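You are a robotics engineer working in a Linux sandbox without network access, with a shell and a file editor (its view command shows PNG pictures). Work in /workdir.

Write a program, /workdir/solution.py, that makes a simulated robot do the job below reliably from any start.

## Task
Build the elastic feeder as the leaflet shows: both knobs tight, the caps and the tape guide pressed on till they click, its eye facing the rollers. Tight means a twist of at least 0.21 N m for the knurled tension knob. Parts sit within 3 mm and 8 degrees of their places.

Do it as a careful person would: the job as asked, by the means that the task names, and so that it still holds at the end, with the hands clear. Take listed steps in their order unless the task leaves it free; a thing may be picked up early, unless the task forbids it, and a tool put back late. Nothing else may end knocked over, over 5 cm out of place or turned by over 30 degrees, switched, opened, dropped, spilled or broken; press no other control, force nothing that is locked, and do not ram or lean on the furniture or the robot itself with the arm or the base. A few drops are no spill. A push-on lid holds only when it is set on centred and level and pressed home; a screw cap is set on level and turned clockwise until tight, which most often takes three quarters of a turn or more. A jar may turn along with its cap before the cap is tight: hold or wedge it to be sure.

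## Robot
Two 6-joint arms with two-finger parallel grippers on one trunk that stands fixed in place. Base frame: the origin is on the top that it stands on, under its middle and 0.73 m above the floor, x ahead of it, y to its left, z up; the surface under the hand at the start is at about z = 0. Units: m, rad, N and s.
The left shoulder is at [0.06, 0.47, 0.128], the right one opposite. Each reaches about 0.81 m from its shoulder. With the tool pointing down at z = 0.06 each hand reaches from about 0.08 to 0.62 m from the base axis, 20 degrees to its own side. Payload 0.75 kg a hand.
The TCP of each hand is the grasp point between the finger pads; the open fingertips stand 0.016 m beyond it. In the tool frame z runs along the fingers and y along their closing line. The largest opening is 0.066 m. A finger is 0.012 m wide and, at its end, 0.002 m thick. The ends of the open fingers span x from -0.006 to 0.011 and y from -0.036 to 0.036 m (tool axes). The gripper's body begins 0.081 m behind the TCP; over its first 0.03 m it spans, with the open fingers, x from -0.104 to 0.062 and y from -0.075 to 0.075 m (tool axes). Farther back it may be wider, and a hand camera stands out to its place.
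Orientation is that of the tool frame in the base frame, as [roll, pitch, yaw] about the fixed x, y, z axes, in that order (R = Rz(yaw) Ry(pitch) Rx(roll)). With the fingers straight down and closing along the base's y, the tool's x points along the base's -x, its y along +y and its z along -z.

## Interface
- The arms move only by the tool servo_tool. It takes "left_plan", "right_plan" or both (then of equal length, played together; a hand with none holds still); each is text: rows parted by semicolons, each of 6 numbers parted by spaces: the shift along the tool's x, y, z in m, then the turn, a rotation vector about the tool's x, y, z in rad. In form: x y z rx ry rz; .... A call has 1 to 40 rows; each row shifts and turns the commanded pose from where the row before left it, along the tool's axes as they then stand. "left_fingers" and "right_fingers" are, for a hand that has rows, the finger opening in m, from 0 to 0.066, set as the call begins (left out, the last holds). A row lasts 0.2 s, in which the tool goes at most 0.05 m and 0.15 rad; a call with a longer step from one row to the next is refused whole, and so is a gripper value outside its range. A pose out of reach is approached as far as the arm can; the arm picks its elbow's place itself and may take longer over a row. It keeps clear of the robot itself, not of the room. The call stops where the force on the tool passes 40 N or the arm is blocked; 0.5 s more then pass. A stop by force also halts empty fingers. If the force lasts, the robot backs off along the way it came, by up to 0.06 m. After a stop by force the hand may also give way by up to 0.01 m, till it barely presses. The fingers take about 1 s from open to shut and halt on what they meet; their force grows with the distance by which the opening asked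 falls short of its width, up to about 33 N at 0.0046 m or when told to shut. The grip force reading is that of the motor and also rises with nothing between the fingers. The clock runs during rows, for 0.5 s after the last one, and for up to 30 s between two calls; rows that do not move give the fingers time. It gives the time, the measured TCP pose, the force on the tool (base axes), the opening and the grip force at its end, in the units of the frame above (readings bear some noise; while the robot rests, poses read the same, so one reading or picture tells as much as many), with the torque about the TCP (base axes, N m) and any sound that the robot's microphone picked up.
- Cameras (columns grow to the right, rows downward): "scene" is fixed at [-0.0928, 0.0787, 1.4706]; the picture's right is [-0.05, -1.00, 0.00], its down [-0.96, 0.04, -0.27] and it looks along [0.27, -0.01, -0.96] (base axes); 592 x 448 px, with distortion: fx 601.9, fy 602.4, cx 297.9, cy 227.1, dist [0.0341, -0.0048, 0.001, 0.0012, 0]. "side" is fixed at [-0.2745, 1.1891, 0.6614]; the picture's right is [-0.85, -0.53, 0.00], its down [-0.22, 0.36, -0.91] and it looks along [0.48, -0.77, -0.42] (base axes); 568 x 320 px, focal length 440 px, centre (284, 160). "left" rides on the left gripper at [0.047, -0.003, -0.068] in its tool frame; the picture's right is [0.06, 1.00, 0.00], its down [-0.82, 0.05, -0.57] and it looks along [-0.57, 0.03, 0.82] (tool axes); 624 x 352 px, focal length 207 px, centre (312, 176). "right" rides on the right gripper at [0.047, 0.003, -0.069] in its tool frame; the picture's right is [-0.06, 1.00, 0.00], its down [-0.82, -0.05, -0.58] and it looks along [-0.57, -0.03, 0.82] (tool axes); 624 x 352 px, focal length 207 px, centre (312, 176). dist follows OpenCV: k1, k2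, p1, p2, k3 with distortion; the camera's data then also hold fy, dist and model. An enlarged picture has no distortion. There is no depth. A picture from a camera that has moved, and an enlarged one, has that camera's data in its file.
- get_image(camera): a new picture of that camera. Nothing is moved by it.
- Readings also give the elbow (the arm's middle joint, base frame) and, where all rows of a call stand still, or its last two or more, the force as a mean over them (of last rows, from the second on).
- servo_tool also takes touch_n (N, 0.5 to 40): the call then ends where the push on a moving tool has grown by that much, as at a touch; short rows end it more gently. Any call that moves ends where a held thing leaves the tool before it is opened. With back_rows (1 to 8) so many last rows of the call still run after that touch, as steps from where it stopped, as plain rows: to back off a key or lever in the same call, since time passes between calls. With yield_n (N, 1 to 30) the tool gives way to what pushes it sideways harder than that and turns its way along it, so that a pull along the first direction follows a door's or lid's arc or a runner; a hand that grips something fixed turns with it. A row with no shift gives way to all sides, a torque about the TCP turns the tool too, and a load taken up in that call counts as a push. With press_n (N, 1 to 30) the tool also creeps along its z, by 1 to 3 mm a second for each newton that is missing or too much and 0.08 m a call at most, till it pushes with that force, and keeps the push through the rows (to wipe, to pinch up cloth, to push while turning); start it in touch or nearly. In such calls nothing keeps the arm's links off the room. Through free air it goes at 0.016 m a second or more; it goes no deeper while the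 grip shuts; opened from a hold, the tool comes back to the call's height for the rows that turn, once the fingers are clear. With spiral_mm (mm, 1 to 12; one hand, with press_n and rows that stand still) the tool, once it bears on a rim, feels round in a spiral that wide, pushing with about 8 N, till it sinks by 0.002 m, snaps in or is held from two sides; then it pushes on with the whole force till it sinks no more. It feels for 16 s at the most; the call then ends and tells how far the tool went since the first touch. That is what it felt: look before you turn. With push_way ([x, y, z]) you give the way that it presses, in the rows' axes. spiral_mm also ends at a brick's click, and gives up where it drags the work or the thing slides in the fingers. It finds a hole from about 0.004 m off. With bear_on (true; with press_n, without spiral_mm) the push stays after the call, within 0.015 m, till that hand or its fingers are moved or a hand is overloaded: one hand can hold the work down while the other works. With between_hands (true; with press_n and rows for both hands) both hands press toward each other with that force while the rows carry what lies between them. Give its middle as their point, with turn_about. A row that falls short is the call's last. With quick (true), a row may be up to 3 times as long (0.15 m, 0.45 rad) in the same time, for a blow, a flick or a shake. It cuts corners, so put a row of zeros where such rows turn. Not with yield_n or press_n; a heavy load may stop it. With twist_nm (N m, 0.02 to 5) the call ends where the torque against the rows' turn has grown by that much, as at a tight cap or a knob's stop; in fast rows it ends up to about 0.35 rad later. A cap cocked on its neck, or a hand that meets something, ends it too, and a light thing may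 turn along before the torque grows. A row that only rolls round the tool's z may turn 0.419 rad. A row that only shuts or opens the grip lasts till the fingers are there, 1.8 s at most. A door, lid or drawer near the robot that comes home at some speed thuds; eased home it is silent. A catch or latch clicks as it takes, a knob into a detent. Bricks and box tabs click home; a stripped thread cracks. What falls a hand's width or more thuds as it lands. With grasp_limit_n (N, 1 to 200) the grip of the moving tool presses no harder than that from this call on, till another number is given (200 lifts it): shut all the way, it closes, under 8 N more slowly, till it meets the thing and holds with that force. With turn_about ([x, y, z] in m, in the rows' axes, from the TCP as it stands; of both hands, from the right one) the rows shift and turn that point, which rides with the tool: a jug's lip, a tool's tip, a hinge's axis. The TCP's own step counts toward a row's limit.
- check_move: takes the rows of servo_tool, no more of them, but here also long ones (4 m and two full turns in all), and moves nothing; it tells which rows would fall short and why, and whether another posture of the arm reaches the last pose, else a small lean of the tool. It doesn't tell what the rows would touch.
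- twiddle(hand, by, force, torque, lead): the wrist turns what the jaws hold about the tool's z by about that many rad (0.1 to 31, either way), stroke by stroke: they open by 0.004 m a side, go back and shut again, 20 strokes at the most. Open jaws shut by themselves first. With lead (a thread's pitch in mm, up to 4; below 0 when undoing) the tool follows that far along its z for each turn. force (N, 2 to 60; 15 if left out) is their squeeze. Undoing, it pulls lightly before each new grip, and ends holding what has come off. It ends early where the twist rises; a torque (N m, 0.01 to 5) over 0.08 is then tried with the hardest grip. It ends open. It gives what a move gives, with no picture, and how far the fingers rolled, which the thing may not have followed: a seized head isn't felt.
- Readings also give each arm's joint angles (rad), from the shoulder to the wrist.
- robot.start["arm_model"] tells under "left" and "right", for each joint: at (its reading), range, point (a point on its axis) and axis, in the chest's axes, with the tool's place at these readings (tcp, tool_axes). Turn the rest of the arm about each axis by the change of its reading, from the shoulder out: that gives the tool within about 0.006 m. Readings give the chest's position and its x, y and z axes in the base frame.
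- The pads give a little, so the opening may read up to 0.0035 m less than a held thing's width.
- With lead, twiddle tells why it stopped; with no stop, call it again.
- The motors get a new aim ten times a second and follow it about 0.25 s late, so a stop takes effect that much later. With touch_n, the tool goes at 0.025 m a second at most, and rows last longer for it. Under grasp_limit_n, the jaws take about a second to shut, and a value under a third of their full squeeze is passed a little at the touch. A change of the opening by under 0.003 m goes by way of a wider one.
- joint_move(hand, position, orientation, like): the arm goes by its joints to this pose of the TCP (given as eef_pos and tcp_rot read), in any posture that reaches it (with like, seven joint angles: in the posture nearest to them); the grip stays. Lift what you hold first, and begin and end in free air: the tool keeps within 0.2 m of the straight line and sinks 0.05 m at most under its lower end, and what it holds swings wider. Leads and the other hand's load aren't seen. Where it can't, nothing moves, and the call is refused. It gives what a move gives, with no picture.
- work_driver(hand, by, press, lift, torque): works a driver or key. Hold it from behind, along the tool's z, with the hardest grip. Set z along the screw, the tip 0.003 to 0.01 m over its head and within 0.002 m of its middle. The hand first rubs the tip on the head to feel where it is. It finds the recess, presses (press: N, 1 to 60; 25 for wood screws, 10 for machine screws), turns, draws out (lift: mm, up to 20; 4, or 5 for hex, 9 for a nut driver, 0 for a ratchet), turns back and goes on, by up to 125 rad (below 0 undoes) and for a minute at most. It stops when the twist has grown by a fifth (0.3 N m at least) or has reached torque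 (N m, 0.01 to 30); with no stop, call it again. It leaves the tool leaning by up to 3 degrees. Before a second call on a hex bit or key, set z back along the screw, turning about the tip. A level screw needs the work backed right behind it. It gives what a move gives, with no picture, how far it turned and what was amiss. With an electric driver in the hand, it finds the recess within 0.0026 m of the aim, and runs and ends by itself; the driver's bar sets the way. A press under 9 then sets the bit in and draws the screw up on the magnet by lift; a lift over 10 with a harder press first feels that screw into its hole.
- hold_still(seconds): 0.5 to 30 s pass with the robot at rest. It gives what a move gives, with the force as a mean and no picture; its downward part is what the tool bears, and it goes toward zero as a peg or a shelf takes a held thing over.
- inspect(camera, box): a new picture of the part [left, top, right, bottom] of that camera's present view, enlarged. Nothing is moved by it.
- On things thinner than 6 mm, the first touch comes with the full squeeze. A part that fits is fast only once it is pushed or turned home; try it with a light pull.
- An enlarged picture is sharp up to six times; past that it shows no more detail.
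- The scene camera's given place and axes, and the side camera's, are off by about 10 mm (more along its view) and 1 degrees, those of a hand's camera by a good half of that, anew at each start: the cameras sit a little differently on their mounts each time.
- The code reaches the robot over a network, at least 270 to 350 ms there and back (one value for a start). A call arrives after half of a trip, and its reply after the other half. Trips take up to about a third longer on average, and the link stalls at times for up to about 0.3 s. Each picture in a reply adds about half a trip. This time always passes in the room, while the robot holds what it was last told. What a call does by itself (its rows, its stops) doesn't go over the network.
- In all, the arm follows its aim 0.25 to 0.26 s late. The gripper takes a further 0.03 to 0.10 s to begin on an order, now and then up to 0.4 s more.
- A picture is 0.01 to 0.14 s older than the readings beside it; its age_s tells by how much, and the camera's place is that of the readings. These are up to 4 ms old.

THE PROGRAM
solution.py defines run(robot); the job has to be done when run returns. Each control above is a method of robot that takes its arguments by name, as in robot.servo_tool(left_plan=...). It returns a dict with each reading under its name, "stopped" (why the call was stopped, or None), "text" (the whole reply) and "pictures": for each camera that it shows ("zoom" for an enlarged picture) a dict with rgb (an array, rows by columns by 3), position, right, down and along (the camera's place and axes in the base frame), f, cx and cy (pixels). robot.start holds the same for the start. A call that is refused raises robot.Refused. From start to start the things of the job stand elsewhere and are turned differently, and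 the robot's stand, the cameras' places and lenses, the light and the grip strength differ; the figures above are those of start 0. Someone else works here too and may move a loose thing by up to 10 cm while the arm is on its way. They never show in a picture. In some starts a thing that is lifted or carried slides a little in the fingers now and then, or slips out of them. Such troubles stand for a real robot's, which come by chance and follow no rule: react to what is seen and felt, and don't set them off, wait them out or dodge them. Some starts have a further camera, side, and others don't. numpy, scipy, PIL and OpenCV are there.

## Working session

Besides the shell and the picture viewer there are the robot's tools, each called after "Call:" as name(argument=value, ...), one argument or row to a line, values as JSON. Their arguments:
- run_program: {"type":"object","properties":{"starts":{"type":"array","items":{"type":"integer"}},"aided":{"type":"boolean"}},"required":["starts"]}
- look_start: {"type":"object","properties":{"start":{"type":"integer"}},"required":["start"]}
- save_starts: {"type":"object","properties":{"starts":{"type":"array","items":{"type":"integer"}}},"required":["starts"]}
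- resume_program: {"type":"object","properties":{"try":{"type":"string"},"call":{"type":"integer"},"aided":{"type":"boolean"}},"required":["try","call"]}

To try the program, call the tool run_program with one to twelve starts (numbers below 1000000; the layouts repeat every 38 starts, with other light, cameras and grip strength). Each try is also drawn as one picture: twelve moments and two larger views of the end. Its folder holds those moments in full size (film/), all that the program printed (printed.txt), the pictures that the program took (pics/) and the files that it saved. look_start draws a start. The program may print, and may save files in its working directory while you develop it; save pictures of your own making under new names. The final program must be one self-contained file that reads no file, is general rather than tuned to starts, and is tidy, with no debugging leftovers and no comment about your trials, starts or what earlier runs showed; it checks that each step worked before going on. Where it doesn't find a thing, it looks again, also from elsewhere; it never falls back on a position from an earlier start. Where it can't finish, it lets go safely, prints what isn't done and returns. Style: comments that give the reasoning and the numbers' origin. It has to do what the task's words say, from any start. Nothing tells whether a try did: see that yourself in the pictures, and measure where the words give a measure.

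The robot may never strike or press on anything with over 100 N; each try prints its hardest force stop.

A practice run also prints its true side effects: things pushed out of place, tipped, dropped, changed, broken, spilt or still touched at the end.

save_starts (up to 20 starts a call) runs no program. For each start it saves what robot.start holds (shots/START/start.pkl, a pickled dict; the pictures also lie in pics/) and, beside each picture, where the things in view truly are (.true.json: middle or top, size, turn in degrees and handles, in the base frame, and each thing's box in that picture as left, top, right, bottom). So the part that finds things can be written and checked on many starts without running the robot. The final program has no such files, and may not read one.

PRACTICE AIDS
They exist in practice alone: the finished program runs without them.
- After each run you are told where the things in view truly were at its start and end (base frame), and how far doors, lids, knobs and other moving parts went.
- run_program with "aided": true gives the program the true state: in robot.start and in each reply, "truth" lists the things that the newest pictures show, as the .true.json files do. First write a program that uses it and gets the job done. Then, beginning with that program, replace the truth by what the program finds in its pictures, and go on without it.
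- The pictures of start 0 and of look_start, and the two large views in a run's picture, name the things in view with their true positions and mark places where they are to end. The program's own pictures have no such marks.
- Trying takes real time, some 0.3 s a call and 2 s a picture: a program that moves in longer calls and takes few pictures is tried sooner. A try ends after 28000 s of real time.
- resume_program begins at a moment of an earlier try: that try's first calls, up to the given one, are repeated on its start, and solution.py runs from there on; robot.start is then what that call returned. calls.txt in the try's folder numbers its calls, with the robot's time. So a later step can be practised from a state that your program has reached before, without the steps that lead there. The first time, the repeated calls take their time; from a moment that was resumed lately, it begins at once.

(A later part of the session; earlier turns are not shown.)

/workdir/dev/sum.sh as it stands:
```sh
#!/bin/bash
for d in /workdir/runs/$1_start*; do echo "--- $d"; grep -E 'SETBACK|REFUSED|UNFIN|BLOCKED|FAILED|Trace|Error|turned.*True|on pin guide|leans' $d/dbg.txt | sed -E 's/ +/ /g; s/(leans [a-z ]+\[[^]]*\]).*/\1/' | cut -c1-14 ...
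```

Call:
run_program(
  starts=[315,316,319,321,323,324,325,326,327,330,331,335],
)

```text
start 315: the program ran to its end; ended at 1617 s after 948 calls; force stops 2, the hardest at 40 N; side effects: none; picture: runs/038_start315/film.png
truly, at the start (base frame, m): feeder base middle [0.275, -0.06, 0.052], turned -90.0 degrees; brake pad middle [0.397, 0.036, 0.004], turned -81.0 degrees; spool plate middle [0.383, 0.241, 0.005], turned 14.0 degrees; black elastic spool middle [0.076, 0.334, 0.026], turned -11.0 degrees; spool collar middle [0.379, -0.115, 0.006], turned -132.0 degrees; brake pad middle [0.117, 0.208, 0.004], turned -6.0 degrees; spool plate middle [0.377, 0.139, 0.005], turned 24.0 degrees; white elastic spool middle [0.237, 0.153, 0.026], turned 80.0 degrees; spool collar middle [0.179, 0.332, 0.006], turned -75.0 degrees; small roller middle [0.322, -0.424, 0.015], turned -33.0 degrees; large roller middle [0.619, -0.361, 0.015], turned 115.0 degrees; small roller middle [0.198, -0.326, 0.015], turned -84.0 degrees; roller bridge middle [0.468, -0.322, 0.005], turned 63.0 degrees; knurled tension knob middle [0.378, -0.179, 0.008], turned -177.0 degrees; knurled tension knob middle [0.408, -0.25, 0.008], turned 25.0 degrees; pin cap middle [0.129, -0.126, 0.009], turned 75.0 degrees
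truly, at the end (base frame, m): feeder base middle [0.275, -0.06, 0.052], turned -90.0 degrees; brake pad middle [0.288, 0.037, 0.017], turned -100.0 degrees; spool plate middle [0.288, -0.043, 0.025], turned -6.0 degrees; black elastic spool middle [0.288, 0.038, 0.056], turned -50.0 degrees; spool collar middle [0.287, 0.038, 0.088], turned -92.0 degrees; brake pad middle [0.288, -0.042, 0.017], turned 15.0 degrees; spool plate middle [0.288, 0.037, 0.025], turned 15.0 degrees; white elastic spool middle [0.288, -0.042, 0.056], turned 70.0 degrees; spool collar middle [0.287, -0.042, 0.088], turned 16.0 degrees; small roller middle [0.233, -0.123, 0.028], turned 8.0 degrees; large roller middle [0.275, -0.124, 0.028], turned -73.0 degrees; small roller middle [0.317, -0.124, 0.028], turned 15.0 degrees; roller bridge middle [0.276, -0.125, 0.048], turned 90.0 degrees; knurled tension knob middle [0.287, -0.042, 0.101], turned -152.0 degrees; knurled tension knob middle [0.288, 0.038, 0.101], turned 33.0 degrees; pin cap middle [0.233, -0.124, 0.061], turned 54.0 degrees
The feeder is built.

start 316: the program ran to its end; ended at 1528 s after 891 calls; force stops 0; side effects: none; picture: runs/038_start316/film.png
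truly, at the start (base frame, m): feeder base middle [0.283, 0.075, 0.052], turned -70.0 degrees; brake pad middle [0.331, 0.316, 0.004], turned -58.0 degrees; spool plate middle [0.41, 0.502, 0.005], turned 136.0 degrees; black elastic spool middle [0.284, 0.519, 0.026], turned 11.0 degrees; spool collar middle [0.486, 0.334, 0.006], turned -98.0 degrees; brake pad middle [0.2, 0.354, 0.004], turned -34.0 degrees; spool plate middle [0.447, 0.203, 0.005], turned -105.0 degrees; white elastic spool middle [0.614, 0.33, 0.026], turned -155.0 degrees; spool collar middle [0.369, 0.404, 0.006], turned -163.0 degrees; small roller middle [0.342, -0.136, 0.015], turned 143.0 degrees; large roller middle [0.439, 0.007, 0.015], turned 56.0 degrees; small roller middle [0.198, -0.155, 0.015], turned -40.0 degrees; roller bridge middle [0.446, -0.417, 0.005], turned 74.0 degrees; knurled tension knob middle [0.546, -0.309, 0.008], turned 32.0 degrees; knurled tension knob middle [0.488, -0.242, 0.008], turned -145.0 degrees; pin cap middle [0.151, -0.361, 0.009], turned 178.0 degrees
truly, at the end (base frame, m): feeder base middle [0.283, 0.075, 0.052], turned -70.0 degrees; brake pad middle [0.262, 0.171, 0.017], turned -89.0 degrees; spool plate middle [0.289, 0.097, 0.025], turned 85.0 degrees; black elastic spool middle [0.262, 0.172, 0.056], turned -59.0 degrees; spool collar middle [0.289, 0.096, 0.088], turned -148.0 degrees; brake pad middle [0.289, 0.097, 0.017], turned -54.0 degrees; spool plate middle [0.262, 0.171, 0.025], turned -126.0 degrees; white elastic spool middle [0.289, 0.096, 0.056], turned 55.0 degrees; spool collar middle [0.262, 0.171, 0.088], turned 147.0 degrees; small roller middle [0.345, 0.03, 0.028], turned 142.0 degrees; large roller middle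 [0.305, 0.016, 0.028], turned 46.0 degrees; small roller middle [0.265, 0.002, 0.028], turned -36.0 degrees; roller bridge middle [0.305, 0.016, 0.048], turned 110.0 degrees; knurled tension knob middle [0.261, 0.172, 0.101], turned 78.0 degrees; knurled tension knob middle [0.288, 0.096, 0.101], turned -96.0 degrees; pin cap middle [0.344, 0.029, 0.061], turned 88.0 degrees
The feeder is built.

start 319: the program ran to its end; ended at 1899 s after 1122 calls; force stops 1, the hardest at 42 N; side effects: none; picture: runs/038_start319/film.png
truly, at the start (base frame, m): feeder base middle [0.209, 0.186, 0.052], turned -17.0 degrees; brake pad middle [0.187, 0.326, 0.004], turned -21.0 degrees; spool plate middle [0.443, 0.249, 0.005], turned 62.0 degrees; black elastic spool middle [0.443, 0.468, 0.026], turned -170.0 degrees; spool collar middle [0.336, 0.35, 0.006], turned -65.0 degrees; brake pad middle [0.426, 0.153, 0.004], turned 2.0 degrees; spool plate middle [0.222, 0.405, 0.005], turned -36.0 degrees; white elastic spool middle [0.33, 0.467, 0.026], turned 23.0 degrees; spool collar middle [0.414, 0.401, 0.006], turned 133.0 degrees; small roller middle [0.471, -0.118, 0.015], turned 110.0 degrees; large roller middle [0.407, -0.096, 0.015], turned 107.0 degrees; small roller middle [0.348, -0.219, 0.015], turned 176.0 degrees; roller bridge middle [0.435, -0.322, 0.005], turned 128.0 degrees; knurled tension knob middle [0.314, -0.136, 0.008], turned -84.0 degrees; knurled tension knob middle [0.45, -0.197, 0.008], turned -54.0 degrees; pin cap middle [0.267, 0.004, 0.009], turned 74.0 degrees
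truly, at the end (base frame, m): feeder base middle [0.209, 0.186, 0.052], turned -17.0 degrees; spool plate middle [0.119, 0.226, 0.025], turned 26.0 degrees; black elastic spool middle [0.119, 0.225, 0.056], turned 114.0 degrees; spool collar middle [0.119, 0.226, 0.088], turned -123.0 degrees; spool plate middle [0.196, 0.202, 0.025], turned -82.0 degrees; white elastic spool middle [0.195, 0.202, 0.056], turned -33.0 degrees; spool collar middle [0.196, 0.202, 0.088], turned 77.0 degrees; small roller middle [0.258, 0.127, 0.028], turned 149.0 degrees; large roller middle [0.27, 0.167, 0.028], turned 58.0 degrees; small roller middle [0.283, 0.207, 0.028], turned 179.0 degrees; roller bridge middle [0.27, 0.167, 0.048], turned 163.0 degrees; knurled tension knob middle [0.119, 0.225, 0.101], turned -123.0 degrees; knurled tension knob middle [0.195, 0.202, 0.101], turned -84.0 degrees; pin cap middle [0.258, 0.127, 0.061], turned 88.0 degrees; pin cap middle [0.282, 0.207, 0.061], turned 58.0 degrees; tape guide middle [0.324, 0.151, 0.035], turned -17.0 degrees
The feeder is built.

start 321: the program ran to its end; ended at 1585 s after 880 calls; force stops 0; side effects: none; picture: runs/038_start321/film.png
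truly, at the start (base frame, m): feeder base middle [0.298, -0.021, 0.052], turned -82.0 degrees; brake pad middle [0.308, 0.43, 0.004], turned 155.0 degrees; spool plate middle [0.267, 0.211, 0.005], turned -135.0 degrees; black elastic spool middle [0.233, 0.313, 0.026], turned 78.0 degrees; spool collar middle [0.459, 0.218, 0.006], turned -124.0 degrees; brake pad middle [0.373, 0.231, 0.004], turned 110.0 degrees; spool plate middle [0.226, 0.472, 0.005], turned -31.0 degrees; white elastic spool middle [0.508, 0.397, 0.026], turned 1.0 degrees; spool collar middle [0.32, 0.334, 0.006], turned 74.0 degrees; small roller middle [0.449, 0.035, 0.015], turned 102.0 degrees; large roller middle [0.397, -0.308, 0.015], turned -43.0 degrees; small roller middle [0.453, -0.206, 0.015], turned -177.0 degrees; roller bridge middle [0.369, -0.474, 0.005], turned 9.0 degrees; knurled tension knob middle [0.471, -0.432, 0.008], turned 102.0 degrees; knurled tension knob middle [0.327, -0.231, 0.008], turned 138.0 degrees; pin cap middle [0.404, -0.214, 0.009], turned 117.0 degrees
truly, at the end (base frame, m): feeder base middle [0.298, -0.021, 0.052], turned -82.0 degrees; spool plate middle [0.297, 0.077, 0.025], turned -147.0 degrees; black elastic spool middle [0.297, 0.078, 0.056], turned 56.0 degrees; spool collar middle [0.307, -0.002, 0.088], turned -37.0 degrees; spool plate middle [0.307, -0.002, 0.025], turned 176.0 degrees; white elastic spool middle [0.308, -0.001, 0.056], turned -51.0 degrees; large roller middle [0.308, -0.084, 0.028], turned -26.0 degrees; small roller middle [0.266, -0.09, 0.028], turned -169.0 degrees; roller bridge middle [0.308, -0.084, 0.048], turned 98.0 degrees; knurled tension knob middle [0.296, 0.078, 0.101], turned 135.0 degrees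; knurled tension knob middle [0.308, -0.001, 0.101], turned 131.0 degrees; pin cap middle [0.266, -0.09, 0.061], turned 144.0 degrees; pin cap middle [0.349, -0.078, 0.061], turned -6.0 degrees; tape guide middle [0.315, -0.14, 0.035], turned 99.0 degrees
The feeder is built.

start 323: the program ran to its end; ended at 1609 s after 877 calls; force stops 0; side effects: none; picture: runs/038_start323/film.png
truly, at the start (base frame, m): feeder base middle [0.208, 0.015, 0.052], turned -96.0 degrees; brake pad middle [0.391, 0.027, 0.004], turned -11.0 degrees; spool plate middle [0.378, 0.131, 0.005], turned -173.0 degrees; black elastic spool middle [0.412, 0.223, 0.026], turned 73.0 degrees; spool collar middle [0.279, 0.371, 0.006], turned -82.0 degrees; brake pad middle [0.451, -0.004, 0.004], turned 62.0 degrees; spool plate middle [0.498, 0.382, 0.005], turned 169.0 degrees; white elastic spool middle [0.639, 0.274, 0.026], turned -8.0 degrees; spool collar middle [0.341, 0.232, 0.006], turned 156.0 degrees; small roller middle [0.381, -0.332, 0.015], turned 136.0 degrees; large roller middle [0.351, -0.083, 0.015], turned -153.0 degrees; small roller middle [0.385, -0.257, 0.015], turned 125.0 degrees; roller bridge middle [0.25, -0.251, 0.005], turned -100.0 degrees; knurled tension knob middle [0.429, -0.205, 0.008], turned -155.0 degrees; knurled tension knob middle [0.399, -0.41, 0.008], turned 40.0 degrees; pin cap middle [0.323, -0.142, 0.009], turned -21.0 degrees
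truly, at the end (base frame, m): feeder base middle [0.208, 0.016, 0.052], turned -96.0 degrees; brake pad middle [0.23, 0.111, 0.017], turned -25.0 degrees; spool plate middle [0.222, 0.032, 0.025], turned 171.0 degrees; black elastic spool middle [0.231, 0.112, 0.056], turned 48.0 degrees; spool collar middle [0.223, 0.032, 0.088], turned -128.0 degrees; brake pad middle [0.222, 0.033, 0.017], turned 88.0 degrees; spool plate middle [0.23, 0.111, 0.025], turned 114.0 degrees; white elastic spool middle [0.222, 0.032, 0.056], turned 137.0 degrees; spool collar middle [0.23, 0.111, 0.088], turned 131.0 degrees; small roller middle [0.244, -0.052, 0.028], turned 141.0 degrees; large roller middle [0.202, -0.048, 0.028], turned -157.0 degrees; small roller middle [0.16, -0.043, 0.028], turned 171.0 degrees; roller bridge middle [0.202, -0.048, 0.048], turned -96.0 degrees; knurled tension knob middle [0.23, 0.112, 0.101], turned -161.0 degrees; knurled tension knob middle [0.222, 0.032, 0.101], turned 78.0 degrees; pin cap middle [0.16, -0.044, 0.061], turned 6.0 degrees
The feeder is built.

start 324: the program ran to its end; ended at 1598 s after 925 calls; force stops 0; side effects: none; picture: runs/038_start324/film.png
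truly, at the start (base frame, m): feeder base middle [0.183, 0.039, 0.052], turned -79.0 degrees; brake pad middle [0.117, 0.233, 0.004], turned -16.0 degrees; spool plate middle [0.223, 0.44, 0.005], turned -149.0 degrees; black elastic spool middle [0.427, 0.337, 0.026], turned -41.0 degrees; spool collar middle [0.363, 0.157, 0.006], turned 116.0 degrees; brake pad middle [0.515, 0.298, 0.004], turned 118.0 degrees; spool plate middle [0.385, 0.473, 0.005], turned 141.0 degrees; white elastic spool middle [0.327, 0.229, 0.026], turned 10.0 degrees; spool collar middle [0.057, 0.273, 0.006], turned 155.0 degrees; small roller middle [0.347, -0.147, 0.015], turned 86.0 degrees; large roller middle [0.401, -0.137, 0.015], turned -7.0 degrees; small roller middle [0.503, -0.332, 0.015], turned -126.0 degrees; roller bridge middle [0.279, -0.259, 0.005], turned -146.0 degrees; knurled tension knob middle [0.405, -0.196, 0.008], turned 81.0 degrees; knurled tension knob middle [0.251, -0.383, 0.008], turned -124.0 degrees; pin cap middle [0.429, -0.338, 0.009], turned -1.0 degrees
truly, at the end (base frame, m): feeder base middle [0.184, 0.039, 0.052], turned -79.0 degrees; spool plate middle [0.192, 0.059, 0.025], turned 142.0 degrees; black elastic spool middle [0.177, 0.137, 0.056], turned -100.0 degrees; spool collar middle [0.177, 0.137, 0.088], turned 86.0 degrees; brake pad middle [0.192, 0.059, 0.017], turned 77.0 degrees; spool plate middle [0.177, 0.137, 0.025], turned 62.0 degrees; white elastic spool middle [0.193, 0.059, 0.056], turned -20.0 degrees; spool collar middle [0.192, 0.058, 0.088], turned 175.0 degrees; small roller middle [0.154, -0.031, 0.028], turned 98.0 degrees; large roller middle [0.195, -0.024, 0.028], turned 4.0 degrees; small roller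 middle [0.237, -0.016, 0.028], turned -90.0 degrees; roller bridge middle [0.196, -0.025, 0.048], turned 101.0 degrees; knurled tension knob middle [0.177, 0.137, 0.101], turned 47.0 degrees; knurled tension knob middle [0.192, 0.059, 0.101], turned -99.0 degrees; pin cap middle [0.154, -0.032, 0.061], turned 59.0 degrees; pin cap middle [0.237, -0.016, 0.061], turned 176.0 degrees
The feeder is built.

start 325: the program ran to its end; ended at 1774 s after 1012 calls; force stops 0; side effects: none; picture: runs/038_start325/film.png
truly, at the start (base frame, m): feeder base middle [0.155, -0.029, 0.052], turned 92.0 degrees; brake pad middle [0.393, -0.051, 0.004], turned -4.0 degrees; spool plate middle [0.442, 0.364, 0.005], turned -8.0 degrees; black elastic spool middle [0.085, 0.276, 0.026], turned -146.0 degrees; spool collar middle [0.349, 0.176, 0.006], turned 134.0 degrees; brake pad middle [0.417, 0.216, 0.004], turned -149.0 degrees; spool plate middle [0.3, 0.256, 0.005], turned 33.0 degrees; white elastic spool middle [0.301, 0.102, 0.026], turned -107.0 degrees; spool collar middle [0.268, -0.04, 0.006], turned 84.0 degrees; small roller middle [0.131, -0.226, 0.015], turned 137.0 degrees; large roller middle [0.496, -0.373, 0.015], turned 53.0 degrees; small roller middle [0.324, -0.002, 0.015], turned -140.0 degrees; roller bridge middle [0.359, -0.533, 0.005], turned -90.0 degrees; knurled tension knob middle [0.411, -0.125, 0.008], turned -67.0 degrees; knurled tension knob middle [0.42, -0.383, 0.008], turned 36.0 degrees; pin cap middle [0.294, -0.385, 0.009], turned -7.0 degrees
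truly, at the end (base frame, m): feeder base middle [0.157, -0.03, 0.052], turned 93.0 degrees; brake pad middle [0.15, -0.128, 0.017], turned 30.0 degrees; spool plate middle [0.146, -0.049, 0.025], turned -45.0 degrees; black elastic spool middle [0.15, -0.128, 0.056], turned -3.0 degrees; spool collar middle [0.146, -0.049, 0.088], turned 118.0 degrees; brake pad middle [0.146, -0.049, 0.017], turned -156.0 degrees; spool plate middle [0.15, -0.129, 0.025], turned 146.0 degrees; white elastic spool middle [0.147, -0.049, 0.056], turned -104.0 degrees; spool collar middle [0.15, -0.128, 0.088], turned 96.0 degrees; small roller middle [0.112, 0.032, 0.028], turned 10.0 degrees; large roller middle [0.154, 0.034, 0.028], turned 95.0 degrees; small roller middle [0.196, 0.035, 0.028], turned -166.0 degrees; roller bridge middle [0.155, 0.035, 0.048], turned -87.0 degrees; knurled tension knob middle [0.146, -0.048, 0.101], turned -78.0 degrees; knurled tension knob middle [0.15, -0.128, 0.101], turned 84.0 degrees; pin cap middle [0.112, 0.032, 0.061], turned -44.0 degrees
The feeder is built.

start 326: the program ran to its end; ended at 1679 s after 939 calls; force stops 0; side effects: none; picture: runs/038_start326/film.png
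truly, at the start (base frame, m): feeder base middle [0.275, -0.01, 0.052], turned -90.0 degrees; brake pad middle [0.157, -0.011, 0.004], turned -153.0 degrees; spool plate middle [0.094, 0.068, 0.005], turned -155.0 degrees; black elastic spool middle [0.187, 0.363, 0.026], turned 129.0 degrees; spool collar middle [0.298, 0.444, 0.006], turned 137.0 degrees; brake pad middle [0.387, -0.093, 0.004], turned 113.0 degrees; spool plate middle [0.254, 0.257, 0.005], turned -22.0 degrees; white elastic spool middle [0.488, 0.328, 0.026], turned -130.0 degrees; spool collar middle [0.444, 0.254, 0.006], turned -100.0 degrees; small roller middle [0.392, -0.411, 0.015], turned -180.0 degrees; large roller middle [0.425, -0.29, 0.015], turned -118.0 degrees; small roller middle [0.381, -0.041, 0.015], turned 102.0 degrees; roller bridge middle [0.523, -0.256, 0.005], turned -119.0 degrees; knurled tension knob middle [0.314, -0.256, 0.008], turned -143.0 degrees; knurled tension knob middle [0.277, -0.375, 0.008], turned 75.0 degrees; pin cap middle [0.278, -0.201, 0.009], turned 5.0 degrees
truly, at the end (base frame, m): feeder base middle [0.275, -0.01, 0.052], turned -90.0 degrees; brake pad middle [0.287, 0.088, 0.017], turned -134.0 degrees; spool plate middle [0.288, 0.009, 0.025], turned 59.0 degrees; black elastic spool middle [0.287, 0.088, 0.056], turned 109.0 degrees; spool collar middle [0.288, 0.088, 0.088], turned 78.0 degrees; brake pad middle [0.288, 0.008, 0.017], turned 145.0 degrees; spool plate middle [0.288, 0.088, 0.025], turned -28.0 degrees; white elastic spool middle [0.287, 0.008, 0.056], turned -170.0 degrees; spool collar middle [0.287, 0.008, 0.088], turned 14.0 degrees; small roller middle [0.317, -0.073, 0.028], turned -159.0 degrees; large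 roller middle [0.275, -0.073, 0.028], turned -96.0 degrees; small roller middle [0.233, -0.073, 0.028], turned 102.0 degrees; roller bridge middle [0.275, -0.074, 0.048], turned 90.0 degrees; knurled tension knob middle [0.287, 0.008, 0.101], turned -141.0 degrees; knurled tension knob middle [0.287, 0.088, 0.101], turned 112.0 degrees; pin cap middle [0.233, -0.074, 0.061], turned 28.0 degrees
The feeder is built.

start 327: the program ran to its end; ended at 1305 s after 760 calls; force stops 0; side effects: none; picture: runs/038_start327/film.png
truly, at the start (base frame, m): feeder base middle [0.246, -0.054, 0.052], turned 153.0 degrees; brake pad middle [0.227, 0.213, 0.004], turned -65.0 degrees; spool plate middle [0.382, 0.32, 0.005], turned -67.0 degrees; black elastic spool middle [0.614, 0.292, 0.026], turned 88.0 degrees; spool collar middle [0.453, 0.019, 0.006], turned 91.0 degrees; brake pad middle [0.299, 0.134, 0.004], turned 116.0 degrees; spool plate middle [0.164, 0.122, 0.005], turned 113.0 degrees; white elastic spool middle [0.23, 0.318, 0.026], turned 6.0 degrees; spool collar middle [0.472, 0.349, 0.006], turned 71.0 degrees; small roller middle [0.383, 0.114, 0.015], turned -127.0 degrees; large roller middle [0.214, -0.452, 0.015], turned -50.0 degrees; small roller middle [0.339, -0.344, 0.015], turned -88.0 degrees; roller bridge middle [0.578, -0.4, 0.005], turned -153.0 degrees; knurled tension knob middle [0.316, -0.295, 0.008], turned -82.0 degrees; knurled tension knob middle [0.47, -0.364, 0.008], turned 163.0 degrees; pin cap middle [0.316, -0.23, 0.009], turned -47.0 degrees
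truly, at the end (base frame, m): feeder base middle [0.246, -0.054, 0.052], turned 153.0 degrees; brake pad middle [0.257, -0.073, 0.017], turned -102.0 degrees; spool plate middle [0.257, -0.073, 0.026], turned -104.0 degrees; black elastic spool middle [0.328, -0.109, 0.056], turned 57.0 degrees; spool collar middle [0.453, 0.019, 0.006], turned 91.0 degrees; brake pad middle [0.327, -0.11, 0.017], turned 137.0 degrees; spool plate middle [0.328, -0.109, 0.026], turned 86.0 degrees; white elastic spool middle [0.209, 0.2, 0.028], turned -156.0 degrees; spool collar middle [0.472, 0.349, 0.006], turned 71.0 degrees; large roller middle [0.19, -0.025, 0.028], turned 57.0 degrees; small roller middle [0.17, -0.061, 0.028], turned -35.0 degrees; roller bridge middle [0.19, -0.025, 0.048], turned -27.0 degrees; knurled tension knob middle [0.316, -0.295, 0.008], turned -82.0 degrees; knurled tension knob middle [0.47, -0.364, 0.008], turned 163.0 degrees; pin cap middle [0.209, 0.013, 0.061], turned -14.0 degrees; pin cap middle [0.17, -0.062, 0.061], turned 118.0 degrees
Stopped because the spool isn't to be found. Not done: the white spool on the inner spindle.

start 330: the program ran to its end; ended at 1624 s after 910 calls; force stops 0; side effects: none; picture: runs/038_start330/film.png
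truly, at the start (base frame, m): feeder base middle [0.325, -0.01, 0.052], turned -90.0 degrees; brake pad middle [0.177, -0.007, 0.004], turned -50.0 degrees; spool plate middle [0.353, 0.279, 0.005], turned 87.0 degrees; black elastic spool middle [0.395, 0.382, 0.026], turned 166.0 degrees; spool collar middle [0.468, 0.092, 0.006], turned -86.0 degrees; brake pad middle [0.297, 0.214, 0.004], turned -168.0 degrees; spool plate middle [0.441, -0.035, 0.005], turned -97.0 degrees; white elastic spool middle [0.401, 0.19, 0.026], turned 105.0 degrees; spool collar middle [0.577, 0.305, 0.006], turned 18.0 degrees; small roller middle [0.399, -0.323, 0.015], turned -117.0 degrees; large roller middle [0.166, -0.336, 0.015], turned -82.0 degrees; small roller middle [0.285, -0.32, 0.015], turned 92.0 degrees; roller bridge middle [0.103, -0.068, 0.005], turned 102.0 degrees; knurled tension knob middle [0.482, -0.481, 0.008], turned -104.0 degrees; knurled tension knob middle [0.332, -0.213, 0.008], turned -64.0 degrees; pin cap middle [0.17, -0.132, 0.009], turned 9.0 degrees
truly, at the end (base frame, m): feeder base middle [0.325, -0.01, 0.052], turned -90.0 degrees; brake pad middle [0.338, 0.087, 0.017], turned -21.0 degrees; spool plate middle [0.337, 0.088, 0.025], turned 67.0 degrees; black elastic spool middle [0.337, 0.088, 0.056], turned 134.0 degrees; spool collar middle [0.337, 0.088, 0.088], turned -82.0 degrees; brake pad middle [0.337, 0.007, 0.017], turned 77.0 degrees; spool plate middle [0.337, 0.008, 0.025], turned -91.0 degrees; white elastic spool middle [0.338, 0.008, 0.056], turned 80.0 degrees; spool collar middle [0.337, 0.008, 0.088], turned 124.0 degrees; small roller middle [0.283, -0.073, 0.028], turned -87.0 degrees; large roller middle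 [0.325, -0.074, 0.028], turned -114.0 degrees; small roller middle [0.366, -0.074, 0.028], turned 92.0 degrees; roller bridge middle [0.326, -0.074, 0.048], turned 90.0 degrees; knurled tension knob middle [0.337, 0.008, 0.101], turned -69.0 degrees; knurled tension knob middle [0.337, 0.088, 0.101], turned -31.0 degrees; pin cap middle [0.283, -0.074, 0.061], turned -3.0 degrees
The feeder is built.

start 331: the program ran to its end; ended at 1608 s after 870 calls; force stops 0; side effects: none; picture: runs/038_start331/film.png
truly, at the start (base frame, m): feeder base middle [0.255, 0.031, 0.052], turned 166.0 degrees; brake pad middle [0.317, 0.197, 0.004], turned 135.0 degrees; spool plate middle [0.603, 0.518, 0.005], turned -108.0 degrees; black elastic spool middle [0.388, 0.478, 0.026], turned -23.0 degrees; spool collar middle [0.418, 0.318, 0.006], turned 1.0 degrees; brake pad middle [0.197, 0.168, 0.004], turned 93.0 degrees; spool plate middle [0.33, 0.316, 0.005], turned 52.0 degrees; white elastic spool middle [0.173, 0.38, 0.026], turned 77.0 degrees; spool collar middle [0.313, 0.437, 0.006], turned 31.0 degrees; small roller middle [0.293, -0.095, 0.015], turned 177.0 degrees; large roller middle [0.48, -0.193, 0.015], turned -152.0 degrees; small roller middle [0.298, -0.144, 0.015], turned 43.0 degrees; roller bridge middle [0.257, -0.313, 0.005], turned -109.0 degrees; knurled tension knob middle [0.249, -0.244, 0.008], turned -6.0 degrees; knurled tension knob middle [0.357, -0.321, 0.008], turned -48.0 degrees; pin cap middle [0.418, -0.098, 0.009], turned -76.0 degrees
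truly, at the end (base frame, m): feeder base middle [0.255, 0.029, 0.052], turned 165.0 degrees; brake pad middle [0.27, 0.013, 0.017], turned 121.0 degrees; spool plate middle [0.27, 0.013, 0.025], turned -172.0 degrees; black elastic spool middle [0.347, -0.007, 0.056], turned -78.0 degrees; spool collar middle [0.347, -0.007, 0.088], turned -35.0 degrees; brake pad middle [0.346, -0.007, 0.017], turned 108.0 degrees; spool plate middle [0.347, -0.007, 0.025], turned 27.0 degrees; white elastic spool middle [0.269, 0.013, 0.056], turned -27.0 degrees; spool collar middle [0.269, 0.014, 0.088], turned -24.0 degrees; small roller middle [0.203, 0.086, 0.028], turned -168.0 degrees; large roller middle [0.192, 0.045, 0.028], turned -137.0 degrees; small roller middle [0.182, 0.005, 0.028], turned 67.0 degrees; roller bridge middle [0.192, 0.047, 0.048], turned -15.0 degrees; knurled tension knob middle [0.269, 0.013, 0.101], turned -14.0 degrees; knurled tension knob middle [0.347, -0.007, 0.101], turned -46.0 degrees; pin cap middle [0.203, 0.086, 0.061], turned -51.0 degrees
The feeder is built.

start 335: the program ran to its end; ended at 1790 s after 968 calls; force stops 0; side effects: none; picture: runs/038_start335/film.png
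truly, at the start (base frame, m): feeder base middle [0.2, 0.187, 0.052], turned 99.0 degrees; brake pad middle [0.364, 0.28, 0.004], turned 45.0 degrees; spool plate middle [0.261, 0.488, 0.005], turned -100.0 degrees; black elastic spool middle [0.354, 0.496, 0.026], turned -13.0 degrees; spool collar middle [0.281, 0.4, 0.006], turned 54.0 degrees; brake pad middle [0.454, 0.154, 0.004], turned 9.0 degrees; spool plate middle [0.448, 0.484, 0.005], turned 49.0 degrees; white elastic spool middle [0.371, 0.188, 0.026], turned 29.0 degrees; spool collar middle [0.48, 0.412, 0.006], turned 17.0 degrees; small roller middle [0.183, -0.005, 0.015], turned 108.0 degrees; large roller middle [0.418, -0.112, 0.015], turned -131.0 degrees; small roller middle [0.254, -0.049, 0.015], turned 82.0 degrees; roller bridge middle [0.199, -0.242, 0.005], turned -58.0 degrees; knurled tension knob middle [0.365, -0.235, 0.008], turned -174.0 degrees; knurled tension knob middle [0.541, -0.308, 0.008], turned -133.0 degrees; pin cap middle [0.452, -0.207, 0.009], turned -17.0 degrees
truly, at the end (base frame, m): feeder base middle [0.2, 0.187, 0.052], turned 99.0 degrees; brake pad middle [0.204, 0.088, 0.017], turned 13.0 degrees; spool plate middle [0.191, 0.166, 0.025], turned -172.0 degrees; black elastic spool middle [0.204, 0.088, 0.056], turned -84.0 degrees; spool collar middle [0.204, 0.088, 0.088], turned 3.0 degrees; brake pad middle [0.192, 0.167, 0.017], turned -23.0 degrees; spool plate middle [0.204, 0.088, 0.025], turned -8.0 degrees; white elastic spool middle [0.192, 0.167, 0.056], turned 8.0 degrees; spool collar middle [0.191, 0.167, 0.088], turned -45.0 degrees; small roller middle [0.231, 0.257, 0.028], turned 148.0 degrees; large roller middle [0.19, 0.249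, 0.028], turned -48.0 degrees; small roller middle [0.149, 0.243, 0.028], turned 131.0 degrees; roller bridge middle [0.191, 0.249, 0.048], turned 99.0 degrees; knurled tension knob middle [0.204, 0.088, 0.101], turned -178.0 degrees; knurled tension knob middle [0.191, 0.167, 0.101], turned -115.0 degrees; pin cap middle [0.231, 0.257, 0.061], turned 41.0 degrees
The feeder is built.
```

```bash
cd /workdir; ls; cd dev; ./sum.sh 038 | grep -v "leans\|otherwise than" | head -80
```

```text
dbg.txt
dev
pics
runs
shots
solution.py
src
src_v1
src_v10
src_v11
src_v12
src_v2
src_v3
src_v4
src_v5
src_v6
src_v7
src_v8
src_v8b
src_v9
start0
t_lay.py
t_lay2.py
--- /workdir/runs/038_start315
[89] SETBACK the right arm was held up: stopped in row 40 (right hand): the force on the tool passed its limit at 40 N (the readings are fro
[92] SETBACK the right arm was held up: stopped in row 3 (right hand): the force on the tool passed its limit at 40 N (the readings are from
[146] SETBACK the small roller slipped out
[159] SETBACK the small roller isn't on its pin
[166] SETBACK no hand can take the small roller
[174] SETBACK the small roller isn't the way up that was thought
[368] on pin guide [0.1 0. 0.1] yaw -1.5 0.58
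[815] turned 39.23 True [0.23 0.24 0.25 0.28 0.36 0.34 0.28 0.29 0.35]
[936] turned 38.41 True [0.2 0.25 0.29 0.36 0.34 0.47]
snaps: 3
--- /workdir/runs/038_start316
[61] SETBACK the small roller has gone
[65] SETBACK the small roller has gone
[316] on pin guide [ 0.1 -0. 0.1] yaw 1.5 0.6
[735] turned 38.55 True [0.24 0.28 0.26 0.22 0.31 0.38 0.4 ]
[880] turned 38.48 True [0.18 0.28 0.3 0.3 0.39 0.45]
snaps: 3
--- /workdir/runs/038_start319
[96] SETBACK the large roller has gone
[209] SETBACK the bridge slipped out
[238] SETBACK the fingers don't get down round the bridge
[264] SETBACK the fingers don't get down round the bridge
[276] SETBACK the fingers missed the bridge
[438] on pin guide [ 0.2 -0. 0.3] yaw 0.0 0.59
[750] SETBACK the fingers don't get down round the knob
[893] turned 38.61 True [0.18 0.31 0.24 0.22 0.18 0.22 0.36 0.4 ]
[926] SETBACK the fingers don't get down round the knob
[946] SETBACK the fingers don't get down round the knob
[969] SETBACK the fingers don't get down round the knob
[1111] turned 38.66 True [0.25 0.27 0.34 0.23 0.26 0.31 0.4 0.44]
snaps: 3
--- /workdir/runs/038_start321
[170] measure bridge FAILED 0.0
[170] SETBACK the bridge isn't where it was seen
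[298] on pin guide [0. 0.3 0.5] yaw 1.5 0.6
[746] turned 38.39 True [0.28 0.33 0.37 0.46]
[869] turned 38.66 True [0.22 0.26 0.31 0.34 0.32 0.18 0.23 0.37 0.44]
snaps: 3
--- /workdir/runs/038_start323
[89] SETBACK the large roller has gone
[286] on pin guide [0. 0.1 0.1] yaw 0.0 0.59
[734] turned 38.43 True [0.23 0.26 0.3 0.42 0.45]
[866] turned 38.49 True [0.26 0.3 0.33 0.36 0.47]
snaps: 3
--- /workdir/runs/038_start324
[61] SETBACK the small roller has gone
[332] on pin guide [-0. 0.1 0.6] yaw -0.0 0.59
[776] turned 38.47 True [0.28 0.35 0.4 0.44]
[914] turned 38.36 True [0.28 0.31 0.38 0.44]
snaps: 3
--- /workdir/runs/038_start325
[325] on pin guide [0.1 0.1 0.2] yaw 0.0 0.63
[682] SETBACK the knob slipped out
[775] turned 38.41 True [0.28 0.35 0.36 0.44]
[1001] turned 38.56 True [0.17 0.16 0.2 0.28 0.32 0.38 0.4 ]
snaps: 3
--- /workdir/runs/038_start326
[322] on pin guide [ 0.3 0.1 -0.6] yaw -0.0 0.6
[323] SETBACK the guide on the end pin hasn't clicked
[330] on pin guide [0.1 0.1 1.7] yaw 1.5 0.6
[340] on pin guide [0.1 0. 0.4] yaw 0.0 0.62
[792] turned 38.56 True [0.24 0.27 0.3 0.39 0.36]
[928] turned 38.78 True [0.26 0.34 0.26 0.23 0.19 0.13 0.16 0.34 0.38]
snaps: 3
--- /workdir/runs/038_start327
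[98] SETBACK the large roller has gone
[306] on pin guide [ 0. -0.1 0. ] yaw 0.0 0.54
[472] SETBACK the spool slipped out
[529] SETBACK the spool can't be made out in the hand
[550] measure spool FAILED 0.41
[550] SETBACK the spool isn't where it was seen
[753] UNFINISHED the spool isn't to be found
snaps: 3
--- /workdir/runs/038_start330
[278] on pin guide [ 0.1 -0. -0.1] yaw -3.0 0.68
[334] measure pad FAILED 0.28
[334] SETBACK the pad isn't where it was seen
[751] turned 38.59 True [0.27 0.29 0.34 0.35 0.46]
[899] turned 38.51 True [0.19 0.27 0.29 0.22 0.16 0.32 0.38 0.44]
```

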